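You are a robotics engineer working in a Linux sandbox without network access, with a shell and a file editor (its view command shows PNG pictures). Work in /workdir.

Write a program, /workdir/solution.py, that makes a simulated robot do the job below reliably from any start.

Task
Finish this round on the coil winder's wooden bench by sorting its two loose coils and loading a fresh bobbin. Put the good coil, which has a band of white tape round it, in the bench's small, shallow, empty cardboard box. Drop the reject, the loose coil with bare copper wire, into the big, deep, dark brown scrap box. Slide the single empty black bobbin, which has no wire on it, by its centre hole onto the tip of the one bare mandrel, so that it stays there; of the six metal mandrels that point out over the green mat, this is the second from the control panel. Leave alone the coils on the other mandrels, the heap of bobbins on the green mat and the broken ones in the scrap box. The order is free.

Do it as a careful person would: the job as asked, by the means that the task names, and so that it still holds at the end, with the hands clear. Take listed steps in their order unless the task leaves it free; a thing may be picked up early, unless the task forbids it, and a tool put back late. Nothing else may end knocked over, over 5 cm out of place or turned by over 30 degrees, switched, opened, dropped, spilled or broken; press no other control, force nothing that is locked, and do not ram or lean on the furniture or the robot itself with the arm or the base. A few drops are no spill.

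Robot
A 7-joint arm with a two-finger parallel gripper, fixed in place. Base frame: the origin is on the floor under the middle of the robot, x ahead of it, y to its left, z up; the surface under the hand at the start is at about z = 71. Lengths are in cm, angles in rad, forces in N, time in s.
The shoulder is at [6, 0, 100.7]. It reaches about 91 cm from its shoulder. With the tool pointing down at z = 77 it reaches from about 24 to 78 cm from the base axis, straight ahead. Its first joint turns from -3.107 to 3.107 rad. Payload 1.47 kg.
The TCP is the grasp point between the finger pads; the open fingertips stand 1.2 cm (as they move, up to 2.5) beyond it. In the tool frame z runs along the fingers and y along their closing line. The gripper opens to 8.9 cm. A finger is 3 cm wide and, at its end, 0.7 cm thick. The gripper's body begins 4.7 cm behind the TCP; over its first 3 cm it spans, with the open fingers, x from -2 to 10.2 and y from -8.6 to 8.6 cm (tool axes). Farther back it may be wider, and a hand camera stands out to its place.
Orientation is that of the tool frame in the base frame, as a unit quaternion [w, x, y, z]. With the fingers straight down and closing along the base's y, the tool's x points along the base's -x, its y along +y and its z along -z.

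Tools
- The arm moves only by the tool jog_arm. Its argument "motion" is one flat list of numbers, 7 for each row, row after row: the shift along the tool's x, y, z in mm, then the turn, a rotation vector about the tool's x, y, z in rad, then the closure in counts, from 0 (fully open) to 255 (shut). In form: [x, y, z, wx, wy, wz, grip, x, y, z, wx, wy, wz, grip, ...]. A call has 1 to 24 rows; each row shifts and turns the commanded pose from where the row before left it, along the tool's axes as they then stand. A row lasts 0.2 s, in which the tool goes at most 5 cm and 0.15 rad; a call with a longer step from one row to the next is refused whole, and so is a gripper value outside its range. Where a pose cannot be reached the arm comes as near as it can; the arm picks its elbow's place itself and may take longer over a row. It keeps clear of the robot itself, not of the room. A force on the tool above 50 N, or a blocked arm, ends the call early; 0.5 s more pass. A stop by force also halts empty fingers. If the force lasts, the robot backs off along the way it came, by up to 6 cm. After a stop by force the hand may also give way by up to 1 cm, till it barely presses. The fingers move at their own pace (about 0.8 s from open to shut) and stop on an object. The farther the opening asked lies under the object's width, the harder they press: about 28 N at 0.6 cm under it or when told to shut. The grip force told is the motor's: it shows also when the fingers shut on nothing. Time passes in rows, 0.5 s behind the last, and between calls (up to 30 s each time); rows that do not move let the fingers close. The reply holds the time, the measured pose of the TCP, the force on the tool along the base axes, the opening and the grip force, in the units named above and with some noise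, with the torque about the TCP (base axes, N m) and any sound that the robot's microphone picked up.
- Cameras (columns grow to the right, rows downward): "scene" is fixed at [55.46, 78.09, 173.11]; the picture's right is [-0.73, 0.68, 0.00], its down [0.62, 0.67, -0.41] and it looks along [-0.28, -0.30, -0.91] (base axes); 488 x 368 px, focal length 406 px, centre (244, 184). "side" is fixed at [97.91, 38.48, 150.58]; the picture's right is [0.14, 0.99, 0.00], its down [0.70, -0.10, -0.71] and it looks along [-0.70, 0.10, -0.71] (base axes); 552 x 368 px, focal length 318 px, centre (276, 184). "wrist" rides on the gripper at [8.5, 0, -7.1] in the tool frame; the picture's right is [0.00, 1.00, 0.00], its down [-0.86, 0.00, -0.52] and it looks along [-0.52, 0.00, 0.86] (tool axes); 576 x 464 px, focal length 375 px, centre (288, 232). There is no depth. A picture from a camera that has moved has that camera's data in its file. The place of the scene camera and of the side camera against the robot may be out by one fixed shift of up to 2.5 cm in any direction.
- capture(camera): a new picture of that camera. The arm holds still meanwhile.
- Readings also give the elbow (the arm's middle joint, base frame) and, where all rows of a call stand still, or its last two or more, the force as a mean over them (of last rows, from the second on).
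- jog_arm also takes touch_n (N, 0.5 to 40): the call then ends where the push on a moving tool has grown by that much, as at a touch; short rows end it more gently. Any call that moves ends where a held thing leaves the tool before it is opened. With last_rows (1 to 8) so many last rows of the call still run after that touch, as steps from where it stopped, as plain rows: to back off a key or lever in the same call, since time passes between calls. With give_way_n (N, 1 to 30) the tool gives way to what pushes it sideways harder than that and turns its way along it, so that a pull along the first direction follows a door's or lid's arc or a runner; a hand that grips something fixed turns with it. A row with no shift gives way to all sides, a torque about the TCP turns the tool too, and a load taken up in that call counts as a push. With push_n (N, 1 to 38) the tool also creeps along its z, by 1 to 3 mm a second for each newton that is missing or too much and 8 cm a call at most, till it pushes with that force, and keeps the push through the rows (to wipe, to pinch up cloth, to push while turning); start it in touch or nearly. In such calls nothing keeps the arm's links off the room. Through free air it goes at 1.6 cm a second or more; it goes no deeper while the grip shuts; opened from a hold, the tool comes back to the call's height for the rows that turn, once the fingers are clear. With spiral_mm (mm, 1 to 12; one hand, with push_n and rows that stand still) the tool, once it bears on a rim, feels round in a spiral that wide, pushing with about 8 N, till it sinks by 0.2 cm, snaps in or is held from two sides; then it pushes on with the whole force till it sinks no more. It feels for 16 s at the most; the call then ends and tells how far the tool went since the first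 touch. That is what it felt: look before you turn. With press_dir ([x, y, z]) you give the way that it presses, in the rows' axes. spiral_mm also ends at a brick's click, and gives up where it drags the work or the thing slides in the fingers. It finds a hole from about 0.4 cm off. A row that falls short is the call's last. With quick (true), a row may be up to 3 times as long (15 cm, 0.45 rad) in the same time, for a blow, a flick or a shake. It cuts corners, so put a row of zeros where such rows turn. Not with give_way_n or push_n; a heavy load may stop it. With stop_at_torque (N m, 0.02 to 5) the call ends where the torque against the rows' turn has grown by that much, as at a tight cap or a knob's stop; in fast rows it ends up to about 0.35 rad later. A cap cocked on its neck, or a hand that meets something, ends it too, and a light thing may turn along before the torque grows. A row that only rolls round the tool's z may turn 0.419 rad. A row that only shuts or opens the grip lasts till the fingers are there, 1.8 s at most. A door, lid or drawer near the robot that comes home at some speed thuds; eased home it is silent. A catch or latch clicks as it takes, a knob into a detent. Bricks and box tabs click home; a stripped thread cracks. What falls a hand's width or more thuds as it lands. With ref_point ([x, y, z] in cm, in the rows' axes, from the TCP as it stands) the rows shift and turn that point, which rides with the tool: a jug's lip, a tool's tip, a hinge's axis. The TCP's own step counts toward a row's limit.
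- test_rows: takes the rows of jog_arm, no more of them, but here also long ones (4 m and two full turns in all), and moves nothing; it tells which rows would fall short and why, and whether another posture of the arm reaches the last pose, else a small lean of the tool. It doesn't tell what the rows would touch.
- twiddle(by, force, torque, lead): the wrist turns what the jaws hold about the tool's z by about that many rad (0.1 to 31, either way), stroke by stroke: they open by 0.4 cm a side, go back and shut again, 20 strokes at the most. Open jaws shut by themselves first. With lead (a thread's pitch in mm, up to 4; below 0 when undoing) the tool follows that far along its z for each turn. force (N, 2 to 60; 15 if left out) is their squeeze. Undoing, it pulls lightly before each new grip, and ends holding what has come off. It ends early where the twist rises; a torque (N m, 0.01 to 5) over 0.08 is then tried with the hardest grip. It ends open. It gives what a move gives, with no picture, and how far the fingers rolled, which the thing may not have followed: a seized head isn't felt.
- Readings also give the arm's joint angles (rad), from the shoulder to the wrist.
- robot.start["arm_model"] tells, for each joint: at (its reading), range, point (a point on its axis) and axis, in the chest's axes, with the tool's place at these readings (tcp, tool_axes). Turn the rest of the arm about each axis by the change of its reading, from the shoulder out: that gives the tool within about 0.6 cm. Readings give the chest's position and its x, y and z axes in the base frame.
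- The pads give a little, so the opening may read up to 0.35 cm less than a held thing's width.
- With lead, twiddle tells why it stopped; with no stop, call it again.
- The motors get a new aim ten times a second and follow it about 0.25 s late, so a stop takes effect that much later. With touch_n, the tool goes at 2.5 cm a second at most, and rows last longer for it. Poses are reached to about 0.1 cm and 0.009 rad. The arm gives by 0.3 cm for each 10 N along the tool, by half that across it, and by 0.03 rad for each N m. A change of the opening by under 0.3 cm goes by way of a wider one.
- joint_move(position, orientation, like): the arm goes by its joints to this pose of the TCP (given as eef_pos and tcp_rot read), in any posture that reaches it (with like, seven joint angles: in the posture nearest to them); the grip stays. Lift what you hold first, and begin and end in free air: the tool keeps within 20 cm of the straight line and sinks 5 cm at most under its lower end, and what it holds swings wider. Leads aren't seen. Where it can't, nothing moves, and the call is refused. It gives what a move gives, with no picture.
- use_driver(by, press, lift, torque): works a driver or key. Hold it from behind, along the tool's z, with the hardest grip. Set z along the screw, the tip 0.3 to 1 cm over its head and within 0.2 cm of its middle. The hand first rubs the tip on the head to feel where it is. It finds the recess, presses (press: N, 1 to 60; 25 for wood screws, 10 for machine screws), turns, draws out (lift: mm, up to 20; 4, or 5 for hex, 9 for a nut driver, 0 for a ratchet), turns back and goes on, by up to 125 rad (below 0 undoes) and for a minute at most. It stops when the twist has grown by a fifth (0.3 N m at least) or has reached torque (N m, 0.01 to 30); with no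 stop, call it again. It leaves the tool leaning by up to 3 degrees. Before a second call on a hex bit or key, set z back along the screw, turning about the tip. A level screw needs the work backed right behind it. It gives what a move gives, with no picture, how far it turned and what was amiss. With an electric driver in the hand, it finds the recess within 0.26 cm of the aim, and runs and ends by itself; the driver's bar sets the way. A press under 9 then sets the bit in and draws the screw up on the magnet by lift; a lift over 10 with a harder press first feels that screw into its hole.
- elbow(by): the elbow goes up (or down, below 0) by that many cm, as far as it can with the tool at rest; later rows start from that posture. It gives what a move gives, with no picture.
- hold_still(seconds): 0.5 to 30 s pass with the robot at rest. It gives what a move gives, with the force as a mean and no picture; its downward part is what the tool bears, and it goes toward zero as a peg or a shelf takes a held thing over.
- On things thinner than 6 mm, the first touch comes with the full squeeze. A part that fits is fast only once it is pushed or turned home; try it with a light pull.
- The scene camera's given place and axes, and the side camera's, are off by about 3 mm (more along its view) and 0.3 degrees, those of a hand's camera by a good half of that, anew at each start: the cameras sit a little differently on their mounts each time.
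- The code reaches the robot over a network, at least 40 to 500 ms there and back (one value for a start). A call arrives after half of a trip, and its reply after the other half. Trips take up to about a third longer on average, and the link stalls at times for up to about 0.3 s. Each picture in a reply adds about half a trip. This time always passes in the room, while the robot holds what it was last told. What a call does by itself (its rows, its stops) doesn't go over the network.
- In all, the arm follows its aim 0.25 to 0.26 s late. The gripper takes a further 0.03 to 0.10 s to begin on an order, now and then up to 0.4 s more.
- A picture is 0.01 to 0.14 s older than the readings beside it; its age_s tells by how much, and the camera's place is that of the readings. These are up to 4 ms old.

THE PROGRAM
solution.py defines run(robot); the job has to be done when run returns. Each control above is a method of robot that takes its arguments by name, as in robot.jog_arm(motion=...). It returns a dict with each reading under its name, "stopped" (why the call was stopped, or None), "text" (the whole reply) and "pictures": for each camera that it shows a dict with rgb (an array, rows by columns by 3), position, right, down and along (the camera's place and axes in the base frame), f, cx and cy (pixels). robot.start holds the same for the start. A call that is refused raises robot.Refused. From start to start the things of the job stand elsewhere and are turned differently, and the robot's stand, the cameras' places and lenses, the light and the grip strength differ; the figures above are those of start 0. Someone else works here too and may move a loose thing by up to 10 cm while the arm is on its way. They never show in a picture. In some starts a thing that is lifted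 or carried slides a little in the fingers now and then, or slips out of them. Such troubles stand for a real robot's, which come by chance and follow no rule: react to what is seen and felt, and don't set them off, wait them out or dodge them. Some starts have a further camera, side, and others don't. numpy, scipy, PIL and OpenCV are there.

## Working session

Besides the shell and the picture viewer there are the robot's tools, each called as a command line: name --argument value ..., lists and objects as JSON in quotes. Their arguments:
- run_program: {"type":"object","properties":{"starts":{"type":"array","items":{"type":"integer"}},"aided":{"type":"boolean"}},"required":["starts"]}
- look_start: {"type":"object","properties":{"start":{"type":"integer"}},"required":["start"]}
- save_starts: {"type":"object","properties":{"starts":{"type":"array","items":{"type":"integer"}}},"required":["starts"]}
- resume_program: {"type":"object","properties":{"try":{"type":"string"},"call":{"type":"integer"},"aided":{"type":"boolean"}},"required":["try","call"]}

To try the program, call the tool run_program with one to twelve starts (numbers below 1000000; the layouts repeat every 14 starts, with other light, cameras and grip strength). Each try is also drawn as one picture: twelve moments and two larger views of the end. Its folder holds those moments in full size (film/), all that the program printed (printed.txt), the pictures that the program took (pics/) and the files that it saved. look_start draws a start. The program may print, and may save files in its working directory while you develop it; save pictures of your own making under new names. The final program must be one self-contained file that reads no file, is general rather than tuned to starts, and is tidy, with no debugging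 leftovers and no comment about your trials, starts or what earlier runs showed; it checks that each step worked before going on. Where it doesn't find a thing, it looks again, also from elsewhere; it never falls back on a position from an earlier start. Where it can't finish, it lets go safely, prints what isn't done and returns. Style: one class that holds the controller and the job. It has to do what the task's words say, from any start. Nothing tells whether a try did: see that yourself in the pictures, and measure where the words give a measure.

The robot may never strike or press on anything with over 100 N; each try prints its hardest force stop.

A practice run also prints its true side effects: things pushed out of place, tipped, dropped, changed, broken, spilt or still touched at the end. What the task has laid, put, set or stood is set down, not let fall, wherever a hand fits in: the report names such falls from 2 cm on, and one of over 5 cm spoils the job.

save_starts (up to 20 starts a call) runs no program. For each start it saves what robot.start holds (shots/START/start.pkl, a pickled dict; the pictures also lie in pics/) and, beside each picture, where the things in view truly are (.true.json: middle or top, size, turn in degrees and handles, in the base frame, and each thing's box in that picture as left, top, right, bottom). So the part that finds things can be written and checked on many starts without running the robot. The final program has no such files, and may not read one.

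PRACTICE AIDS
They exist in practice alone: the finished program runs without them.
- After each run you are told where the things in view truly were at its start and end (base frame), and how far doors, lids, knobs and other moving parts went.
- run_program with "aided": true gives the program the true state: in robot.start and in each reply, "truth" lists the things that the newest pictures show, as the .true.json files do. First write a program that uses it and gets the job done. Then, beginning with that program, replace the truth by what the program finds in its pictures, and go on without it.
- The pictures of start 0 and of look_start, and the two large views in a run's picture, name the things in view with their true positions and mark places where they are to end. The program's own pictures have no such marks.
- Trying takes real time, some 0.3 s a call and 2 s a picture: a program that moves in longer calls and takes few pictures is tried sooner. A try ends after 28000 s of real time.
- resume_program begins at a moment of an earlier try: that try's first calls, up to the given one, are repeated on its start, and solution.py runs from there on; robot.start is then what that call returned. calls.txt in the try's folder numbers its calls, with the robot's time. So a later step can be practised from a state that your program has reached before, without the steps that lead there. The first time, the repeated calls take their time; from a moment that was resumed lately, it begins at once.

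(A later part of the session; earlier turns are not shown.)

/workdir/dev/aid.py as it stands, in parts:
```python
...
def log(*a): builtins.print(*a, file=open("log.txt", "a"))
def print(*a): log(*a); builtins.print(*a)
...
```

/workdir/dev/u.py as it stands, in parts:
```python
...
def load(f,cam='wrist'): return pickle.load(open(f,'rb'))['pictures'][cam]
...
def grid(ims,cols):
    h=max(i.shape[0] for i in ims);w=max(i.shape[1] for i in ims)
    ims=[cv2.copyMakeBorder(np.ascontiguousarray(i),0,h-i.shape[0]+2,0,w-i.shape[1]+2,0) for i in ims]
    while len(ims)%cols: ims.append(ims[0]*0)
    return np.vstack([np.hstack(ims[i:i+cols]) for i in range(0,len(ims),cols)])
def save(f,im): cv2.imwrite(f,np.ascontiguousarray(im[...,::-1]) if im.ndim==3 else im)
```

```bash
cd /workdir && cat src/70_job.py && cat dev/aid.py
```

```text
    # ------------------------------------------------------------ picking and placing

    def grasps(self, part):
        """Plans (pose above, grasp pose) for a part, the best first."""
        solids, options = self.solids(without=part), []
        skews = [0] if part.kind == BOBBIN or part.lying else [0, -0.3, 0.3, 0.785]
        leans = [(0, 0)] + list(product((0.2, 0.4), np.arange(0, 8, 4 if part.kind == BOBBIN else 1) * np.pi / 4))
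        corners = np.array([(x, y, FINGERTIP) for x in (-1.5, 1.5) for y in (-2, 2)])
        for quarter, skew, (lean, toward) in product(range(0, 4, 2 if part.lying else 1), skews, leans):
            yaw = part.yaw + quarter * QUARTER + skew
            axes = hand_axes(yaw, lean * heading(yaw + toward))
            height = part.floor + 0.1 - (corners @ axes[2]).min()
            grasp = backed((part.centre, axes), (part.centre[2] - height) / axes[2, 2])
            way = [backed(grasp, distance) for distance in (6, 4, 2, 0)]
            if not (self.in_reach(way[0]) and self.in_reach(grasp)):
                continue
            room = clearance(way, PICK_GAP, solids).min()
            cost = 3 * lean + abs(skew) + lean * abs(np.sin(toward)) + self.effort(grasp) - min(room, 2)
            cost += sum(angle_between(axes, failed) < 0.5 for failed in part.failed)
            if room > 0.3:
                options.append((cost + 0.1 * (quarter % 2 == 0), [way[0], grasp]))
        return [plan for _, plan in sorted(options, key=lambda option: option[0])]

    def pick(self, part):
        self.set_gap(PICK_GAP)
        for _ in range(3):
            above, grasp = self.travel(self.grasps(part), f"to the {part.kind}")
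            shift, spin = self.recheck(part)
            if np.linalg.norm(shift) < 0.7 and abs(spin) < 0.25:
                break
        else:
            raise RuntimeError(f"the {part.kind} is not where it was")
        grasp = grasp[0] + shift, turn(spin * UP) @ grasp[1]
        self.move(backed(grasp, 4.5))
        blocked = self.move(backed(grasp, 0.5), step=0.5, touch_n=4)
        if not blocked:
            self.settle(grasp, 0.1)
            self.set_gap(0)
        if blocked or not 1.6 < self.gap < 3.1:
            part.failed.append(grasp[1])
            self.set_gap(PICK_GAP)
            self.move(backed(grasp, 6))
            raise RuntimeError(f"the fingers missed the {part.kind}")
        self.holding = True
        self.parts = [other for other in self.parts if other is not part]
        self.move(backed(grasp, 6), step=2.0)

    def releases(self, box, taken):
        """Plans (pose above the box, pose just over its floor), clear of the points `taken`."""
        solids, options = self.solids(), []
        outward = heading(bearing(box.centre - self.shoulder))
        ahead = heading(self.yaw + QUARTER)
        swings = [0 * UP] + [lean * way for lean in (0.2, 0.4) for way in (outward, ahead)] + [0.6 * outward]
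        spots = [box.centre + turn(box.yaw * UP) @ [u * box.inner[0], v * box.inner[1], 0]
                 for u, v in product(np.linspace(-0.3, 0.3, 7), repeat=2)]
        for swing, yaw in product(swings, box.yaw + np.arange(16) * np.pi / 8):
            axes, lean = hand_axes(yaw, swing), np.linalg.norm(swing)
            lift = (box.floor + 0.1 + 2 * np.sin(lean) - box.centre[2]) * UP - FINGERTIP * axes[:, 2]
            for spot in spots:
                low = spot + lift, axes
                high = low[0] + (box.rim + 9 - low[0][2]) * UP, axes
                if self.in_reach(low) and self.in_reach(high):
                    cost = 3 * lean + 0.05 * np.linalg.norm(spot - box.centre) + self.effort(low)
                    cost += sum(max(0, 5 - np.linalg.norm((spot - point)[:2])) for point in taken)
                    options.append((cost, high, low))
        if not options:
            return []
        costs, highs, lows = zip(*options)
        room, scores = clearance(highs, RELEASE_GAP, solids), []
        rises = np.arange(box.rim - box.floor + 2, -1, -2) if box is self.boxes.get(SCRAP.name) else [6, 4, 2, 0]
        for rise in rises:
            room = np.minimum(room, clearance([(p + rise * UP, axes) for p, axes in lows], RELEASE_GAP, solids))
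            scores.append(np.where(room > 0.7, np.array(costs) + 0.4 * max(rise, 0) - 2 * np.minimum(room, 2), np.inf))
        scores = np.array(scores)
        if box is not self.boxes.get(SCRAP.name):
            scores[:-1] = np.inf
        levels, best = scores.argmin(0), scores.min(0)
        return [[highs[i], (lows[i][0] + max(rises[levels[i]], 0) * UP, lows[i][1])]
                for i in np.argsort(best) if np.isfinite(best[i])]

    def put_in(self, shape):
        """Lower the held part into the box, let go and come out."""
        for _ in range(3):
            box = self.boxes[shape.name]
            high, low = self.travel(self.releases(box, box.contents), f"into the {box.name}")
            if self.box_stands(box):
                break
        else:
            raise RuntimeError(f"the {shape.name} is not where it was")
        self.settle(high, 0.3)
        touched = self.move((low[0] - 0.3 * UP, low[1]), step=0.5, touch_n=3)
        if touched and self.pose[0][2] > low[0][2] + 1.8:
            self.move(high)
            raise RuntimeError(f"the hand met something on the way into the {box.name}")
        self.move((self.aim[0] + 0.4 * UP, low[1]))
        self.set_gap(RELEASE_GAP)
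        self.move(high)
        return low[0] + FINGERTIP * low[1][:, 2]

    # ------------------------------------------------------------ loading the mandrel

    def face_mandrel(self):
        """Bring the level hand, camera on top, in front of the bare mandrel."""
        ahead = self.yaw + QUARTER
        at_tip = self.on_bench(*MANDREL_TIP), hand_axes(ahead, QUARTER * heading(ahead))
        work = [backed((at_tip[0] + side * heading(self.yaw), at_tip[1]), distance)
                for side, distance in ((0, 12), (-4, 8.5), (4, 8.5), (0, 1.5))]
        tilting = [(work[0][0], hand_axes(ahead, tilt * heading(ahead))) for tilt in (0.8, 1.2)]
        plan = self.travel([work, tilting + work], "to the mandrel")
        self.way_out = [plan[0], work[0]]
        self.move(work[0])
        return at_tip[1]

    def press(self, goal, newtons):
        """Push along the mandrel toward the goal in short steps, up to this force, easing off sideways."""
        axis = heading(self.yaw + QUARTER)
        self.jog([self.aim] * 4)
        rest = self.force
        for _ in range(24):
            load = self.force - rest
            push, left = -load @ axis, (goal[0] - self.pose[0]) @ axis
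            if left < 0.05 or push > newtons:
                break
            step = np.clip(0.025 * (newtons - push), 0.1, 0.25) * axis + 0.008 * (load + push * axis)
            ahead = self.aim[0] + step, goal[1]
            self.jog(line(self.aim, ahead, 0.1) + [ahead] * 3)
        self.jog([(self.aim[0] - 0.03 * max(push, 0) * axis, goal[1])])
        return push

    def load_mandrel(self):
        level = self.face_mandrel()
        axis = level[:, 2]
        tip = self.measure_mandrel(level)
        for attempt in range(4):
            self.move(backed((tip, level), 7))
            centre, pitch = self.held_bobbin()
            axes = level @ turn([0, -pitch, 0])
            home = tip + (PART_HEIGHT / 2 + 0.05) * axis - axes @ centre
            self.move((home - 3 * axis, axes), step=1.0)
            self.settle((home - 2.3 * axis, axes))
            self.press((home, axes), 12)
            if self.depth_on(tip, axis) > 0.45:
                break
        else:
            raise RuntimeError("the bobbin does not go onto the mandrel")
        self.set_gap(RELEASE_GAP)
        self.move((self.pose[0] - 4 * axis, self.pose[1]), step=1.0)
        self.set_gap(0)
        self.settle(backed((tip, level), 4.2))
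        self.press(backed((tip, level), 2.1), 25)
        self.move(backed((tip, level), 8), step=1.5)
        if not self.bobbin_seated(tip, level):
            raise RuntimeError("the bobbin does not sit on the mandrel")

    # ------------------------------------------------------------ the job

    def deliver(self, kind):
        part = self.locate(kind)
        self.pick(part)
        if kind == BOBBIN:
            self.load_mandrel()
        else:
            shape = PACKING if kind == GOOD else SCRAP
            self.confirm_in(shape, self.put_in(shape))
        self.done.add(kind)

    def run(self):
        self.find_bench()
        self.survey()
        for kind in (GOOD, REJECT, BOBBIN):
            for _ in range(4):
                try:
                    self.deliver(kind)
                    break
                except (RuntimeError, self.robot.Refused) as trouble:
                    print(f"{kind}: {trouble}")
                    self.recover()
        print("done", self.done)


def run(robot):
    CoilRound(robot).run()


import pickle, sys, builtins
def log(*a): builtins.print(*a, file=open("log.txt", "a"))
def print(*a): log(*a); builtins.print(*a)
np.set_printoptions(precision=2, suppress=True, linewidth=200)
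NAMES = {GOOD: "taped coil", REJECT: "loosely wound reject coil", BOBBIN: "empty bobbin"}
class Log(CoilRound):
    def __init__(s, robot):
        s.T = {}; s.n = 0; s.clock = 0; s.calls = 0
        super().__init__(robot); s.tr(robot.start)
    def tr(s, o):
        seen = set()
        for t in o.get("truth") or []:
            if t["name"] == "empty bobbin" and t["centre"][2] > 80.5 and t["centre"][2] < 88 and s.corner is not None and (np.array(t["centre"]) - s.corner) @ heading(s.yaw + QUARTER) > 13: continue
            if t["name"] in seen: continue
            if t["name"] == "empty bobbin" and s.corner is None and t["centre"][2] > 73: continue
            s.T[t["name"]] = t; seen.add(t["name"])
    def note(s, o):
        s.clock = o["clock"]; s.calls += 1
        if o["stopped"]: log("   [stop %.1f]" % s.clock, o["stopped"][:60 if "as was asked" in o["stopped"] else 250], o["eef_pos"], o["finger_gap"])
        super().note(o)
    def picture(s, camera="wrist"):
        o = s.robot.capture(camera=camera); s.tr(o)
        p = SimpleNamespace(**o["pictures"][camera])
        p.pose, p.gap = (s.pose, s.gap) if camera == "wrist" else (None, None)
        f = sys._getframe(1); tags = []
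        while f and f.f_code.co_name != "run": tags.append(f.f_code.co_name); f = f.f_back
        d = dict(vars(p)); d["rgb"] = cv2.imencode(".png", p.rgb[..., ::-1])[1]
        d.update(truth=o.get("truth"), T=dict(s.T), tags=tags, clock=s.clock, kind=getattr(s, "kind", None), corner=s.corner, yaw=s.yaw, holding=s.holding, camera=camera)
        pickle.dump(d, open("p%03d.pkl" % s.n, "wb")); s.n += 1
        return p
    def hop(s, pose, joints):
        ok = super().hop(pose, joints)
        if not ok: log("   hop failed", joints, s.joints)
        return ok
    def deliver(s, kind):
        s.kind = kind; log("==", kind, "t=%.0f calls=%d pics=%d" % (s.clock, s.calls, s.n)); super().deliver(kind)
    def travel(s, plans, purpose):
        if not plans: log("   no plans", purpose)
        plan = super().travel(plans, purpose)
        w = np.arccos(-plan[-1][1][2, 2] * 0.999999)
        log("  ", purpose, [i for i, q in enumerate(plans) if q is plan][0], (plan[-1][0] - s.corner + 80 * UP) @ turn(s.yaw * UP), "tw %.1f lean %.2f" % (s.twist(plan[-1]), w), "room %.1f" % clearance(plan[-1:], s.gap, [q for q in s.solids() if distance_to([q], plan[-1][0] + 2 * plan[-1][1][:, 2]) > 0.3])[0], np.array(s.joints))
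        return plan
    def jog(s, poses, **k):
        r = super().jog(poses, **k)
        f = sys._getframe(1); names = [f.f_code.co_name, f.f_back.f_code.co_name, f.f_back.f_back.f_code.co_name]
        if "settle" in names or "press" in names: open("fine.txt", "a").write("%s err %s %.3f F %s\n" % ("settle" if "settle" in names else "press", (s.pose[0] - poses[-1][0]) @ s.pose[1], angle_between(s.pose[1], poses[-1][1]), s.force @ s.pose[1]))
        return r
    def press(s, aim, n):
        r = super().press(aim, n); log("   press", s.pose[0] - aim[0], "push %.1f" % r, s.force, np.array(s.joints)); return r
class Aided(Log):
    def find_bench(s):
        m = s.T["second side A mandrel"]; s.yaw = np.radians(m["yaw"])
        s.corner = np.array(m["top"]) - heading(s.yaw + QUARTER) * 9.73 - heading(s.yaw) * 12.77; s.corner[2] = 80
    def box(s, shape):
        t = s.T["brown scrap box" if shape.name == SCRAP.name else "empty packing box"]
        b = SimpleNamespace(**vars(shape)); b.centre = np.array([*t["centre"][:2], b.rim]); b.yaw = np.radians(t["yaw"]); b.contents = []
        s.boxes[b.name] = b; return b
    def part(s, kind):
        t = s.T[NAMES[kind]]
        return SimpleNamespace(kind=kind, centre=np.array(t["centre"]), yaw=np.radians(t["yaw"]), lying=45 < t["tilt"] < 135, floor=t["foot_top_z"][0], failed=[])
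    def survey(s):
        s.set_gap(FULL_GAP)
        spots = [(-14, -8), (10, -20), (38, -24)]
        if (s.pose[0] - s.corner) @ heading(s.yaw) > 10: spots.reverse()
        for x, y in spots: s.look_down(x, y)
        s.box(SCRAP); s.box(PACKING)
        s.parts = [s.part(k) for k in NAMES if k not in s.done]
        for p in s.parts: s.look_aslant(p.centre)
        s.parts = [s.part(k) for k in NAMES if k not in s.done]
    def locate(s, kind): return [p for p in s.parts if p.kind == kind][0]
    def recheck(s, part):
        s.picture(); q = s.part(part.kind)
        shift, spin = q.centre - part.centre, wrap(q.yaw - part.yaw, QUARTER)
        if np.linalg.norm(shift) > 0.3: print("   MOVED", shift, spin)
        part.centre, part.yaw = q.centre, part.yaw + spin
        return shift, spin
    def box_stands(s, box):
        s.picture(); b = s.box(box)
        if np.linalg.norm(b.centre - box.centre) > 0.3: print("   BOX MOVED", b.centre - box.centre); return False
        return True
    def confirm_in(s, shape, spot):
        s.set_gap(FULL_GAP); s.picture()
    def measure_mandrel(s, level):
        tip = s.on_bench(*MANDREL_TIP)
        s.picture()
        for side in (-4, 4):
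            s.move((tip - 8.5 * level[:, 2] + side * level[:, 1], level)); s.picture()
        return tip
    def held_bobbin(s):
        s.picture(); t = s.T["empty bobbin"]
        c = (np.array(t["centre"]) - s.pose[0]) @ s.pose[1]; c[1] = 0; log("   held", c, t)
        return c, 0.0
    def depth_on(s, tip, axis):
        s.picture(); t = s.T["empty bobbin"]; d = (np.array(t["centre"]) - tip) @ axis + 0.95; log("   depth %.2f" % d, t["tilt"]); return d
    def bobbin_seated(s, tip, level):
        s.set_gap(FULL_GAP); return s.depth_on(tip, level[:, 2]) > 1.6
    def recover(s):
        s.picture("scene"); s.picture()
        if s.holding: raise SystemError("holding")
        s.survey()
def run(robot):
    s = Aided(robot)
    try: s.run()
    except Exception:
        import traceback; log(traceback.format_exc()); print("CRASH", traceback.format_exc().splitlines()[-1])
    print("t=%.0f calls=%d pics=%d" % (s.clock, s.calls, s.n))
```

```bash
cd /workdir && cat dev/u.py dev/mat.py dev/mat2.py mont.py; ls dev runs; ls runs/016_start206*; ls shots/0 shots/0/pics
```

```text
import pickle,cv2,numpy as np
np.set_printoptions(precision=2, suppress=True, linewidth=200)
def load(f,cam='wrist'): return pickle.load(open(f,'rb'))['pictures'][cam]
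def proj(p,X):
    d=np.asarray(X,float)-p['position']; z=d@p['along']
    return np.stack([p['cx']+p['f']*(d@p['right'])/z,p['cy']+p['f']*(d@p['down'])/z],-1)
def ray(p,uv):
    uv=np.asarray(uv,float)
    return p['along']+((uv[...,0:1]-p['cx'])*p['right']+(uv[...,1:2]-p['cy'])*p['down'])/p['f']
def rect(p,o,ex,ey,w,h,res):
    xs=np.arange(-w/2,w/2+1e-6,res); ys=np.arange(-h/2,h/2+1e-6,res)
    X=np.asarray(o,float)+xs[None,:,None]*np.asarray(ex,float)+ys[:,None,None]*np.asarray(ey,float)
    uv=(proj(p,X)-0.5).astype(np.float32)
    return cv2.remap(p['rgb'],uv[...,0],uv[...,1],cv2.INTER_CUBIC)
def gam(im,g=0.7): return (255*(im/255.)**g).astype(np.uint8)
def grid(ims,cols):
    h=max(i.shape[0] for i in ims);w=max(i.shape[1] for i in ims)
    ims=[cv2.copyMakeBorder(np.ascontiguousarray(i),0,h-i.shape[0]+2,0,w-i.shape[1]+2,0) for i in ims]
    while len(ims)%cols: ims.append(ims[0]*0)
    return np.vstack([np.hstack(ims[i:i+cols]) for i in range(0,len(ims),cols)])
def save(f,im): cv2.imwrite(f,np.ascontiguousarray(im[...,::-1]) if im.ndim==3 else im)
import sys; sys.path.insert(0,'dev')
from u import *
import json,glob,time
def truth(s):
    T={}
    for f in glob.glob(f'shots/{s}/pics/*.true.json'):
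        for t in json.load(open(f))['things']: T[t['name']]=t
    return T
def hdg(a): return np.array([np.cos(a),np.sin(a),0])
def on_plane(p,uv,z):
    d=ray(p,uv); return p['position']+d*((z-p['position'][2])/d[...,2])[...,None]
def find_mat(p):
    rgb=cv2.GaussianBlur(p['rgb'].astype(np.float32),(0,0),0.7)
    r,g,b=rgb[...,0],rgb[...,1],rgb[...,2]
    teal=((g>1.35*r+6)&(b>0.55*g)&(b<1.15*g)).astype(np.uint8)
    k=max(3,int(1.6*p['f']/(p['position'][2]-80)))|1
    solid=cv2.morphologyEx(teal,cv2.MORPH_CLOSE,np.ones((k,k),np.uint8))
    solid=cv2.morphologyEx(solid,cv2.MORPH_OPEN,np.ones((3,3),np.uint8))
    n,lab,st,_=cv2.connectedComponentsWithStats(solid)
    big=1+np.argmax(st[1:,4]); solid=(lab==big).astype(np.uint8)
    v,u=np.nonzero(solid-cv2.erode(solid,np.ones((3,3),np.uint8)))
    pts=on_plane(p,np.stack([u,v],1)+.5,80)[:,:2]
    mid=pts.mean(0); best=None
    for a in np.arctan2(mid[1],mid[0]-6)+np.radians(np.arange(-75,75,0.25)):
        y=pts@hdg(a)[:2]; x=pts@hdg(a-np.pi/2)[:2]
        y0=np.percentile(y,1); x0=np.percentile(x,0.5)
        front=y<y0+0.7; left=x<x0+0.7
        nf=len(np.unique(np.round(x[front]))); nl=len(np.unique(np.round(y[left])))
        sc=front.sum()+0.5*left.sum()
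        if best is None or sc>best[0]: best=(sc,a,np.median(x[left]),np.median(y[front]),nf,nl)
    sc,a,x0,y0,nf,nl=best
    return hdg(a)*y0+hdg(a-np.pi/2)*x0,a,nf,nl
if __name__=='__main__':
  for s in range(14):
    d=pickle.load(open(f'shots/{s}/start.pkl','rb')); m=truth(s)['second side A mandrel']; a=np.radians(m['yaw']+90)
    c=np.array(m['top'])-hdg(a)*9.7-hdg(a-np.pi/2)*12.77
    out=[]
    for cam in ('scene','side'):
        o,h,nf,nl=find_mat(d['pictures'][cam]); out.append(f'{cam} {(o-c)[:2]} {np.degrees(h-a):.1f} {nf} {nl}')
    print(s,*out)
import sys; sys.path.insert(0,'dev')
from mat import *
def plan_view(p,img,origin,a,xs,ys,z):
    X=np.r_[origin[:2],z]+xs[None,:,None]*hdg(a)+ys[:,None,None]*hdg(a+np.pi/2)
    uv=(proj(p,X)-0.5).astype(np.float32)
    uv[(X-p['position'])@p['along']<1]=-99
    return cv2.remap(img,uv[...,0],uv[...,1],cv2.INTER_LINEAR)
def find_mat(p):
    rgb=p['rgb'].astype(np.float32); r,g,b=rgb[...,0],rgb[...,1],rgb[...,2]
    teal=((g>1.25*r+6)&(b>0.55*g)&(b<1.15*g)).astype(np.float32)
    k=max(3,int(1.8*p['f']/(p['position'][2]-80)))|1
    solid=cv2.morphologyEx(teal,cv2.MORPH_CLOSE,np.ones((k,k),np.uint8))
    strips=(solid-teal)*(g>np.median(g[teal>0]))
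    img=np.dstack([solid,strips,1-solid])
    v,u=np.nonzero(teal); mid=np.median(on_plane(p,np.stack([u,v],1),80),0)
    ax=np.arange(-60,60,0.5); best=(-1,)
    for a in np.radians(np.arange(0,360,2)):
        S=cv2.integral(plan_view(p,img,mid,a,ax,ax,80))
        n=len(ax)-70
        def mean(c,x0,x1,y0,y1):
            x0,x1,y0,y1=[int(2*t)+8 for t in (x0,x1,y0,y1)]
            return (S[y1:y1+n,x1:x1+n,c]-S[y0:y0+n,x1:x1+n,c]-S[y1:y1+n,x0:x0+n,c]+S[y0:y0+n,x0:x0+n,c])/((x1-x0)*(y1-y0))
        sc=(mean(0,0,28,0,2)-mean(0,0,28,-2,0)+mean(0,0,2,0,8)-mean(0,-2,0,0,8)+mean(1,3,27,0.5,8))
        i,j=np.unravel_index(sc.argmax(),sc.shape)
        if sc[i,j]>best[0]: best=(sc[i,j],a,mid+hdg(a)*(ax[j+8]-.25)+hdg(a+np.pi/2)*(ax[i+8]-.25))
    return best
if __name__=='__main__':
  for s in range(14):
    d=pickle.load(open(f'shots/{s}/start.pkl','rb')); m=truth(s)['second side A mandrel']; a=np.radians(m['yaw'])
    c=np.array(m['top'])-hdg(a+np.pi/2)*9.7-hdg(a)*12.77
    out=[]
    for cam in ('scene','side'):
        t=time.time(); sc,h,o=find_mat(d['pictures'][cam]); out.append(f'{cam} {(o-c)[:2]} {(np.degrees(h-a)+180)%360-180:.1f} {sc:.2f}')
    print(s,*out,'%.2f'%(time.time()-t))
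import sys,cv2,numpy as np
# mont.py out cols scale files...
out,cols,sc=sys.argv[1],int(sys.argv[2]),float(sys.argv[3])
ims=[]
for f in sys.argv[4:]:
    im=cv2.imread(f); im=cv2.resize(im,None,fx=sc,fy=sc,interpolation=cv2.INTER_CUBIC if sc>1 else cv2.INTER_AREA)
    cv2.putText(im,'/'.join(f.split('/')[-3:])[-40:],(4,14),0,0.45,(0,255,255),1); ims.append(im)
h=max(i.shape[0] for i in ims);w=max(i.shape[1] for i in ims)
ims=[cv2.copyMakeBorder(i,0,h-i.shape[0],0,w-i.shape[1],0) for i in ims]
while len(ims)%cols: ims.append(ims[0]*0)
cv2.imwrite(out,np.vstack([np.hstack(ims[i:i+cols]) for i in range(0,len(ims),cols)]))
dev:
aid.py
base.py
e1.py
e2.py
e3.py
e4.py
e5.py
e6.py
fake.py
kin.py
mat.py
mat2.py
tri.py
u.py

runs:
002_start0
003_start0
004_start0
005_start0
006_start0
007_start0
008_start0
009_start0
010_start0
011_start10
011_start2
011_start3
011_start7
012_start10
012_start7
013_start0
014_start102
014_start105
014_start108
014_start111
014_start113
014_start120
015_start10
016_start206
016_start218
016_start229
016_start235
016_start249
016_start264
calls.txt
film
film.png
fine.txt
log.txt
p000.pkl
p001.pkl
p002.pkl
p003.pkl
p004.pkl
p005.pkl
p006.pkl
p007.pkl
p008.pkl
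p009.pkl
p010.pkl
p011.pkl
p012.pkl
p013.pkl
p014.pkl
p015.pkl
p016.pkl
p017.pkl
p018.pkl
pics
printed.txt
solution.py
shots/0:
pics
start.pkl

shots/0/pics:
000_scene.json
000_scene.png
000_scene.true.json
000_side.json
000_side.png
000_side.true.json
000_wrist.json
000_wrist.png
000_wrist.true.json
```

View /workdir/start0/pics/000_scene.png

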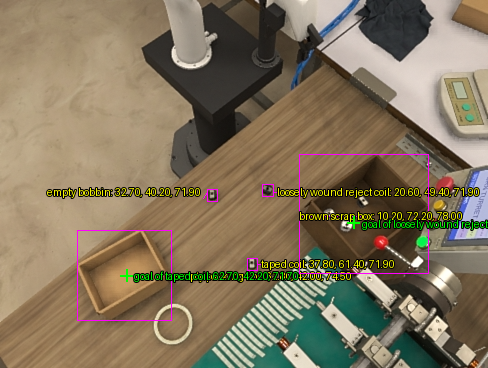

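```bash
cd /workdir && cat > dev/ds.py <<'EOF'
import sys,glob,pickle,json,time,os
sys.path.insert(0,'dev')
import cv2,numpy as np
from types import SimpleNamespace
from u import grid,save,gam
np.set_printoptions(precision=2, suppress=True, linewidth=200)
def code(*files):
    src=''.join(open(f).read() for f in (files or sorted(glob.glob('src/*.py'))))
    open('/tmp/cur.py','w').write(src)
    import importlib.util
    spec=importlib.util.spec_from_file_location('cur','/tmp/cur.py'); m=importlib.util.module_from_spec(spec); spec.loader.exec_module(m); return m
def pic(f):
    d=pickle.load(open(f,'rb')); d['rgb']=cv2.imdecode(d['rgb'],1)[...,::-1].copy(); d['file']=f
    return SimpleNamespace(**d)
def runs(*pats): 
    return [r for p in (pats or ('01[0-9]_*',)) for r in sorted(glob.glob('runs/'+p)) if os.path.exists(r+'/p000.pkl')]
def pics(run,tag=None):
    out=[pic(f) for f in sorted(glob.glob(run+'/p*.pkl'))]
    return [p for p in out if tag is None or tag in p.tags]
def shot(s,cam='scene'):
    d=pickle.load(open(f'shots/{s}/start.pkl','rb'))
    if cam not in d['pictures']: return None
    p=SimpleNamespace(**d['pictures'][cam]); p.pose=p.gap=None; p.T={}
    for f in glob.glob(f'shots/{s}/pics/*.true.json'):
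        for t in json.load(open(f))['things']:
            if t['name']=='empty bobbin' and t['centre'][2]>73: continue
            p.T[t['name']]=t
    return p
def hdg(a): return np.array([np.cos(a),np.sin(a),0])
def bench(T):
    m=T["second side A mandrel"]; yaw=np.radians(m["yaw"])
    c=np.array(m["top"])-hdg(yaw+np.pi/2)*9.73-hdg(yaw)*12.77; c[2]=80
    return c,yaw
EOF
python3 - <<'EOF'
import sys; sys.path.insert(0,'dev')
from ds import *
for r in runs():
    P=pics(r); print(r,len(P),' '.join(p.tags[0][:6] if p.tags[0]!='look' else p.tags[1][5:] for p in P))
P=pics('runs/016_start206')
save('/tmp/a.png',grid([p.rgb for p in P[:6]],3))
print(P[0].truth)
EOF
```

```text
runs/010_start0 23 down down down aslant aslant aslant rechec box_st confir rechec box_st confir rechec measur measur measur held_b depth_ recove recove down down down
runs/011_start10 12 down down down aslant aslant aslant rechec box_st confir rechec recove recove
runs/011_start2 19 down down down aslant aslant aslant rechec box_st confir rechec box_st confir rechec measur measur measur held_b depth_ depth_
runs/011_start3 21 down down down aslant aslant aslant rechec box_st confir rechec box_st confir rechec measur measur measur held_b depth_ held_b depth_ depth_
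runs/011_start7 21 down down down aslant aslant aslant recove recove down down down aslant aslant aslant rechec box_st confir rechec box_st recove recove
runs/012_start10 12 down down down aslant aslant aslant rechec box_st confir rechec recove recove
runs/012_start7 27 down down down aslant aslant aslant recove recove down down down aslant aslant aslant rechec box_st confir rechec box_st confir rechec measur measur measur held_b depth_ depth_
runs/014_start102 19 down down down aslant aslant aslant rechec box_st confir rechec box_st confir rechec measur measur measur held_b depth_ depth_
runs/014_start105 15 down down down aslant aslant aslant rechec box_st confir rechec box_st confir rechec recove recove
runs/014_start108 15 down down down aslant aslant aslant rechec box_st confir rechec box_st confir rechec recove recove
runs/014_start111 15 down down down aslant aslant aslant rechec box_st confir rechec box_st confir rechec recove recove
runs/014_start113 19 down down down aslant aslant aslant rechec box_st confir rechec box_st confir rechec measur measur measur held_b depth_ depth_
runs/014_start120 15 down down down aslant aslant aslant rechec box_st confir rechec box_st confir rechec recove recove
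runs/016_start206 19 down down down aslant aslant aslant rechec box_st confir rechec box_st confir rechec measur measur measur held_b depth_ depth_
runs/016_start218 19 down down down aslant aslant aslant rechec box_st confir rechec box_st confir rechec measur measur measur held_b depth_ depth_
runs/016_start229 13 down down down aslant aslant aslant rechec box_st confir rechec box_st recove recove
runs/016_start235 13 down down down aslant aslant aslant rechec box_st confir rechec box_st recove recove
runs/016_start249 13 down down down aslant aslant aslant rechec box_st confir rechec box_st recove recove
runs/016_start264 13 down down down aslant aslant aslant rechec box_st confir rechec box_st recove recove
[{'name': 'taped coil', 'centre': [52.7, 43.6, 71.9], 'size': [2.6, 2.4, 1.9], 'yaw': 130.0, 'tilt': 0, 'foot_top_z': [71.0, 72.9]}, {'name': 'empty packing box', 'centre': [41.8, 18.0, 74.5], 'size': [19.3, 16.2, 7.0], 'yaw': 123.0, 'tilt': 0, 'foot_top_z': [71.0, 78.0]}, {'name': 'loosely wound reject coil', 'centre': [35.6, 39.7, 71.9], 'size': [2.6, 2.4, 1.9], 'yaw': 54.0, 'tilt': 0, 'foot_top_z': [71.0, 72.9]}, {'name': 'brown scrap box', 'centre': [34.8, 68.9, 78.0], 'size': [21.1, 26.6, 14.0], 'yaw': 39.0, 'tilt': 0, 'foot_top_z': [71.0, 85.0]}, {'name': 'empty bobbin', 'centre': [30.7, 31.3, 71.9], 'size': [2.6, 2.4, 1.9], 'yaw': -91.0, 'tilt': 0, 'foot_top_z': [71.0, 72.9]}, {'name': 'second side A mandrel', 'top': [58.2, 54.6, 94.1], 'size': [0.8, 1.9], 'yaw': -45.0}]
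```

View /tmp/a.png

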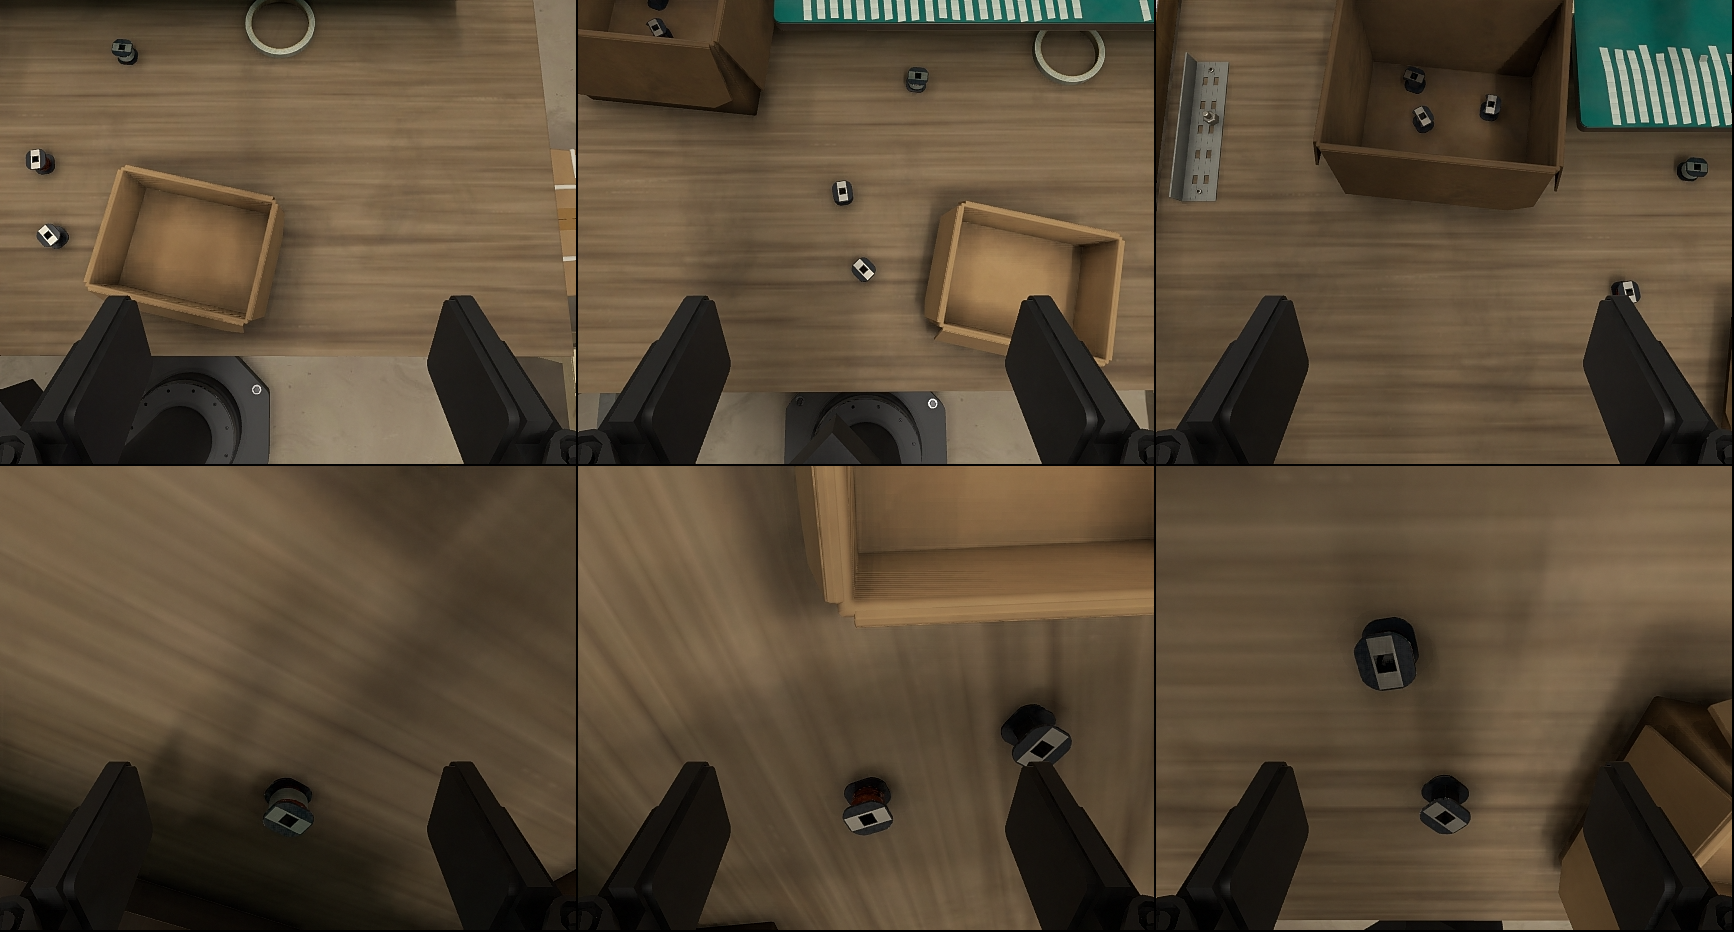

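save_starts --starts '[300,301,302,303,304,305,306,307,308,309,310,311,312,313,314,315,316,317,318,319]'

```text
shots/300: start.pkl, pics/000_scene.true.json, pics/000_wrist.true.json, pics/000_side.true.json
shots/301: start.pkl, pics/000_scene.true.json, pics/000_wrist.true.json, pics/000_side.true.json
shots/302: start.pkl, pics/000_scene.true.json, pics/000_wrist.true.json, pics/000_side.true.json
shots/303: start.pkl, pics/000_scene.true.json, pics/000_wrist.true.json, pics/000_side.true.json
shots/304: start.pkl, pics/000_scene.true.json, pics/000_wrist.true.json, pics/000_side.true.json
shots/305: start.pkl, pics/000_scene.true.json, pics/000_wrist.true.json, pics/000_side.true.json
shots/306: start.pkl, pics/000_scene.true.json, pics/000_wrist.true.json, pics/000_side.true.json
shots/307: start.pkl, pics/000_scene.true.json, pics/000_wrist.true.json, pics/000_side.true.json
shots/308: start.pkl, pics/000_scene.true.json, pics/000_wrist.true.json, pics/000_side.true.json
shots/309: start.pkl, pics/000_scene.true.json, pics/000_wrist.true.json, pics/000_side.true.json
shots/310: start.pkl, pics/000_scene.true.json, pics/000_wrist.true.json, pics/000_side.true.json
shots/311: start.pkl, pics/000_scene.true.json, pics/000_wrist.true.json, pics/000_side.true.json
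shots/312: start.pkl, pics/000_scene.true.json, pics/000_wrist.true.json, pics/000_side.true.json
shots/313: start.pkl, pics/000_scene.true.json, pics/000_wrist.true.json, pics/000_side.true.json
shots/314: start.pkl, pics/000_scene.true.json, pics/000_wrist.true.json, pics/000_side.true.json
shots/315: start.pkl, pics/000_scene.true.json, pics/000_wrist.true.json, pics/000_side.true.json
shots/316: start.pkl, pics/000_scene.true.json, pics/000_wrist.true.json, pics/000_side.true.json
shots/317: start.pkl, pics/000_scene.true.json, pics/000_wrist.true.json, pics/000_side.true.json
shots/318: start.pkl, pics/000_scene.true.json, pics/000_wrist.true.json, pics/000_side.true.json
shots/319: start.pkl, pics/000_scene.true.json, pics/000_wrist.true.json, pics/000_side.true.json
```

```bash
cd /workdir && python3 - <<'EOF'
import sys; sys.path.insert(0,'dev')
from ds import *
save('/tmp/a.png',grid([cv2.resize(shot(s).rgb,None,fx=.8,fy=.8,interpolation=cv2.INTER_AREA) for s in range(300,320)],5))
EOF
```

```text
(no output)
```

View /tmp/a.png

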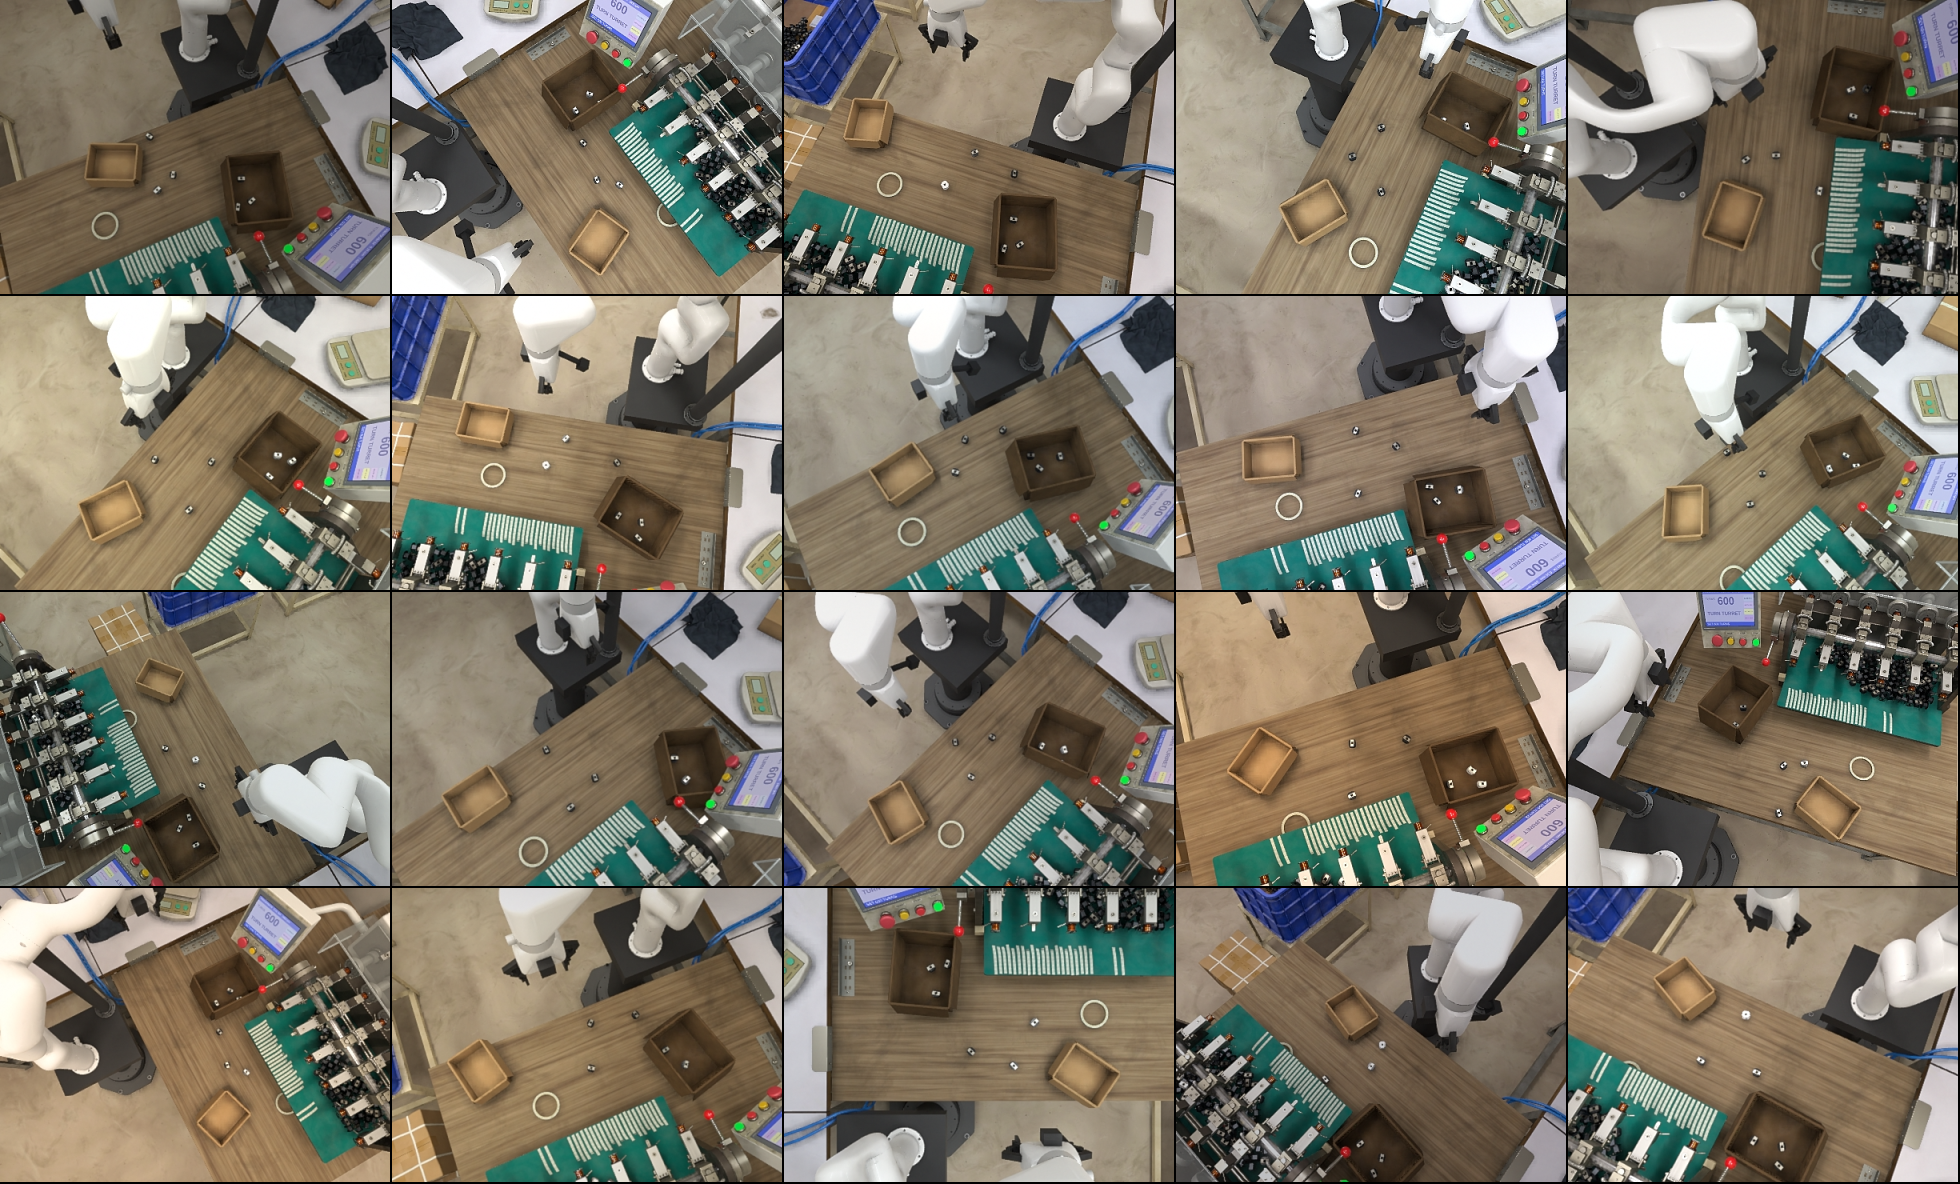

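```bash
cd /workdir && python3 - <<'EOF'
import sys; sys.path.insert(0,'dev')
from ds import *
L=[]
for r in runs('014_start10[258]','016_start2[0123]*','011_start3'):
    L+=[p.rgb for p in pics(r) if p.tags[0] in('box_stands',)]
save('/tmp/a.png',grid([cv2.resize(i,None,fx=.7,fy=.7,interpolation=cv2.INTER_AREA) for i in L],4))
EOF
```

```text
(no output)
```

View /tmp/a.png

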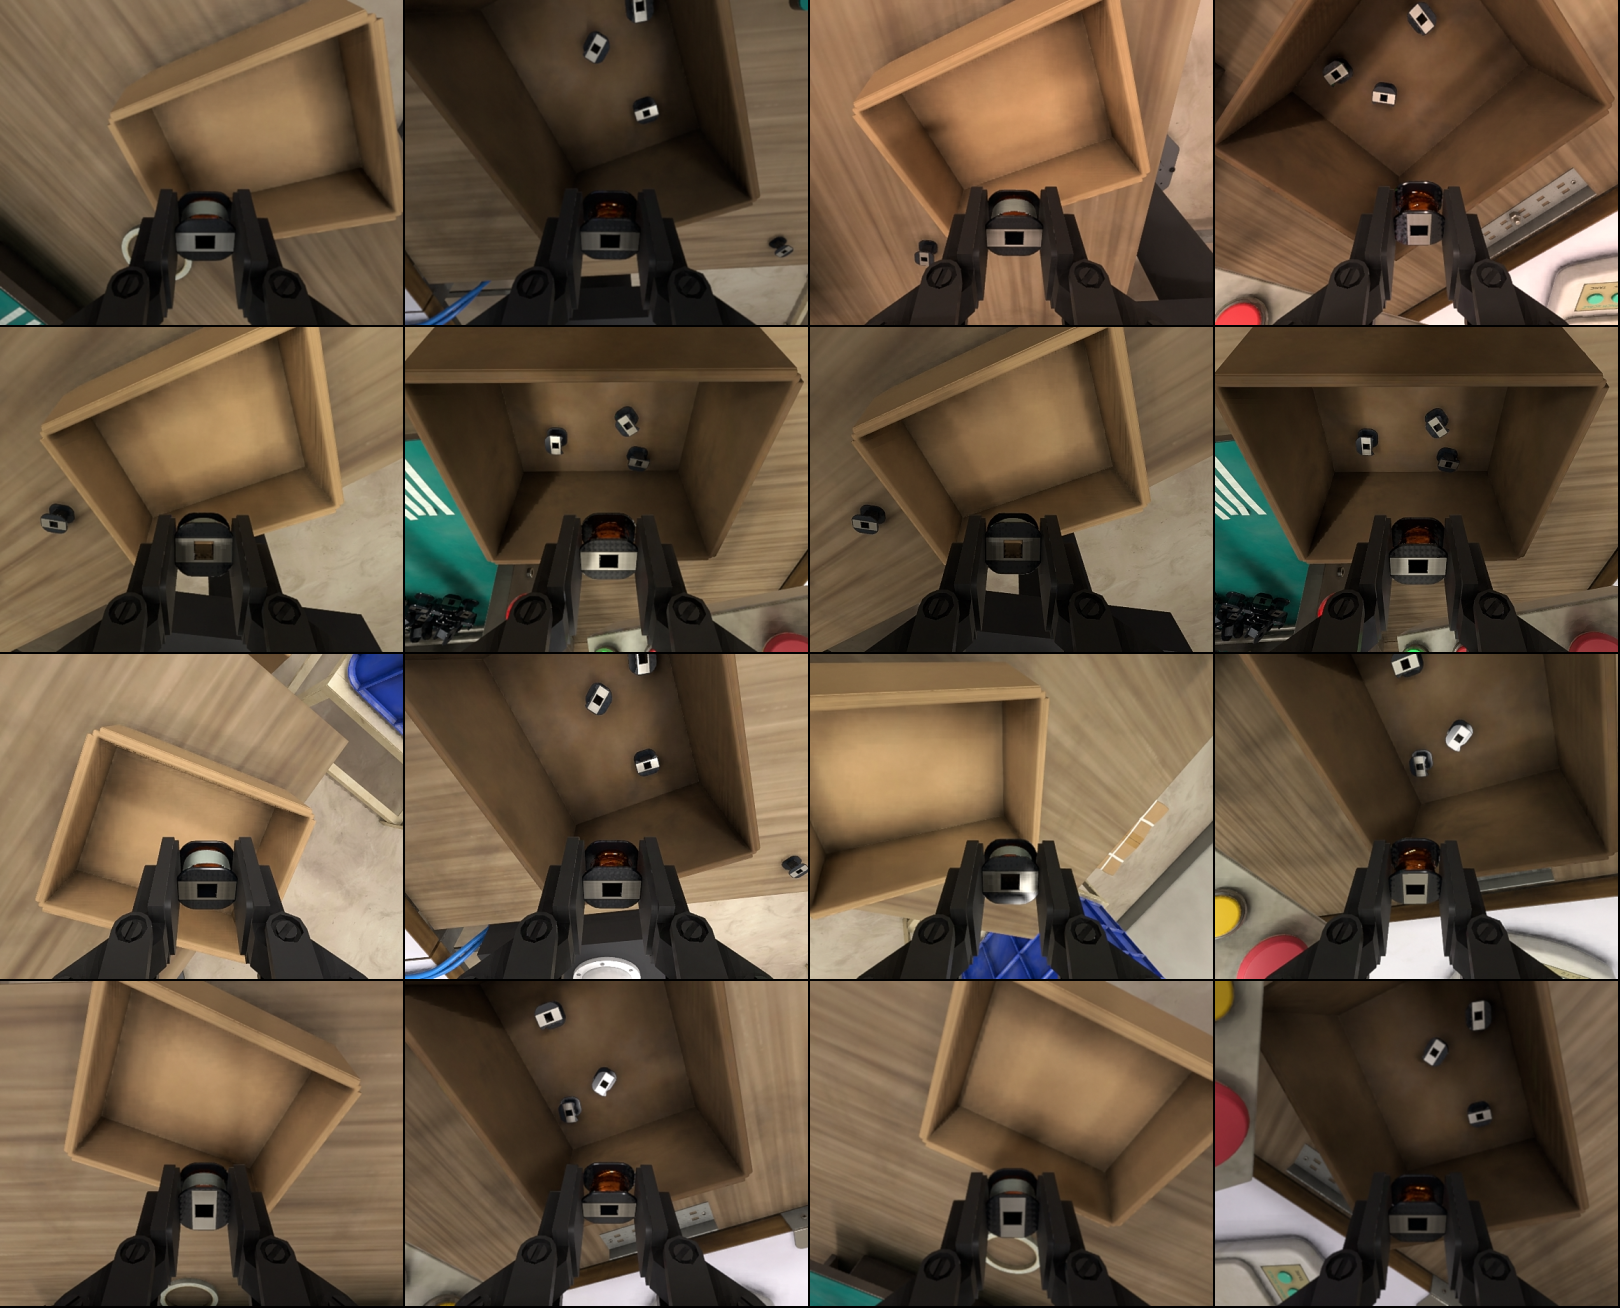

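```bash
cd /workdir && python3 - <<'EOF'
import sys; sys.path.insert(0,'dev')
from ds import *
def chroma(p):
    f=cv2.GaussianBlur(p.rgb.astype(np.float32),(0,0),1.0)
    c=np.log((f[...,0]+3)/(f[...,2]+3))
    return np.clip((c+0.1)*230,0,255).astype(np.uint8)
L=[shot(s) for s in (300,303,313,318)]
for r in runs('014_start105','016_start235'):
    L+=[p for p in pics(r) if p.tags[0] in('box_stands',)]+pics(r,'look_down')[:3:2]
save('/tmp/a.png',grid([cv2.resize(cv2.applyColorMap(chroma(i),cv2.COLORMAP_TURBO)[...,::-1],None,fx=.7,fy=.7,interpolation=cv2.INTER_AREA) for i in L],4))
EOF
```

```text
(no output)
```

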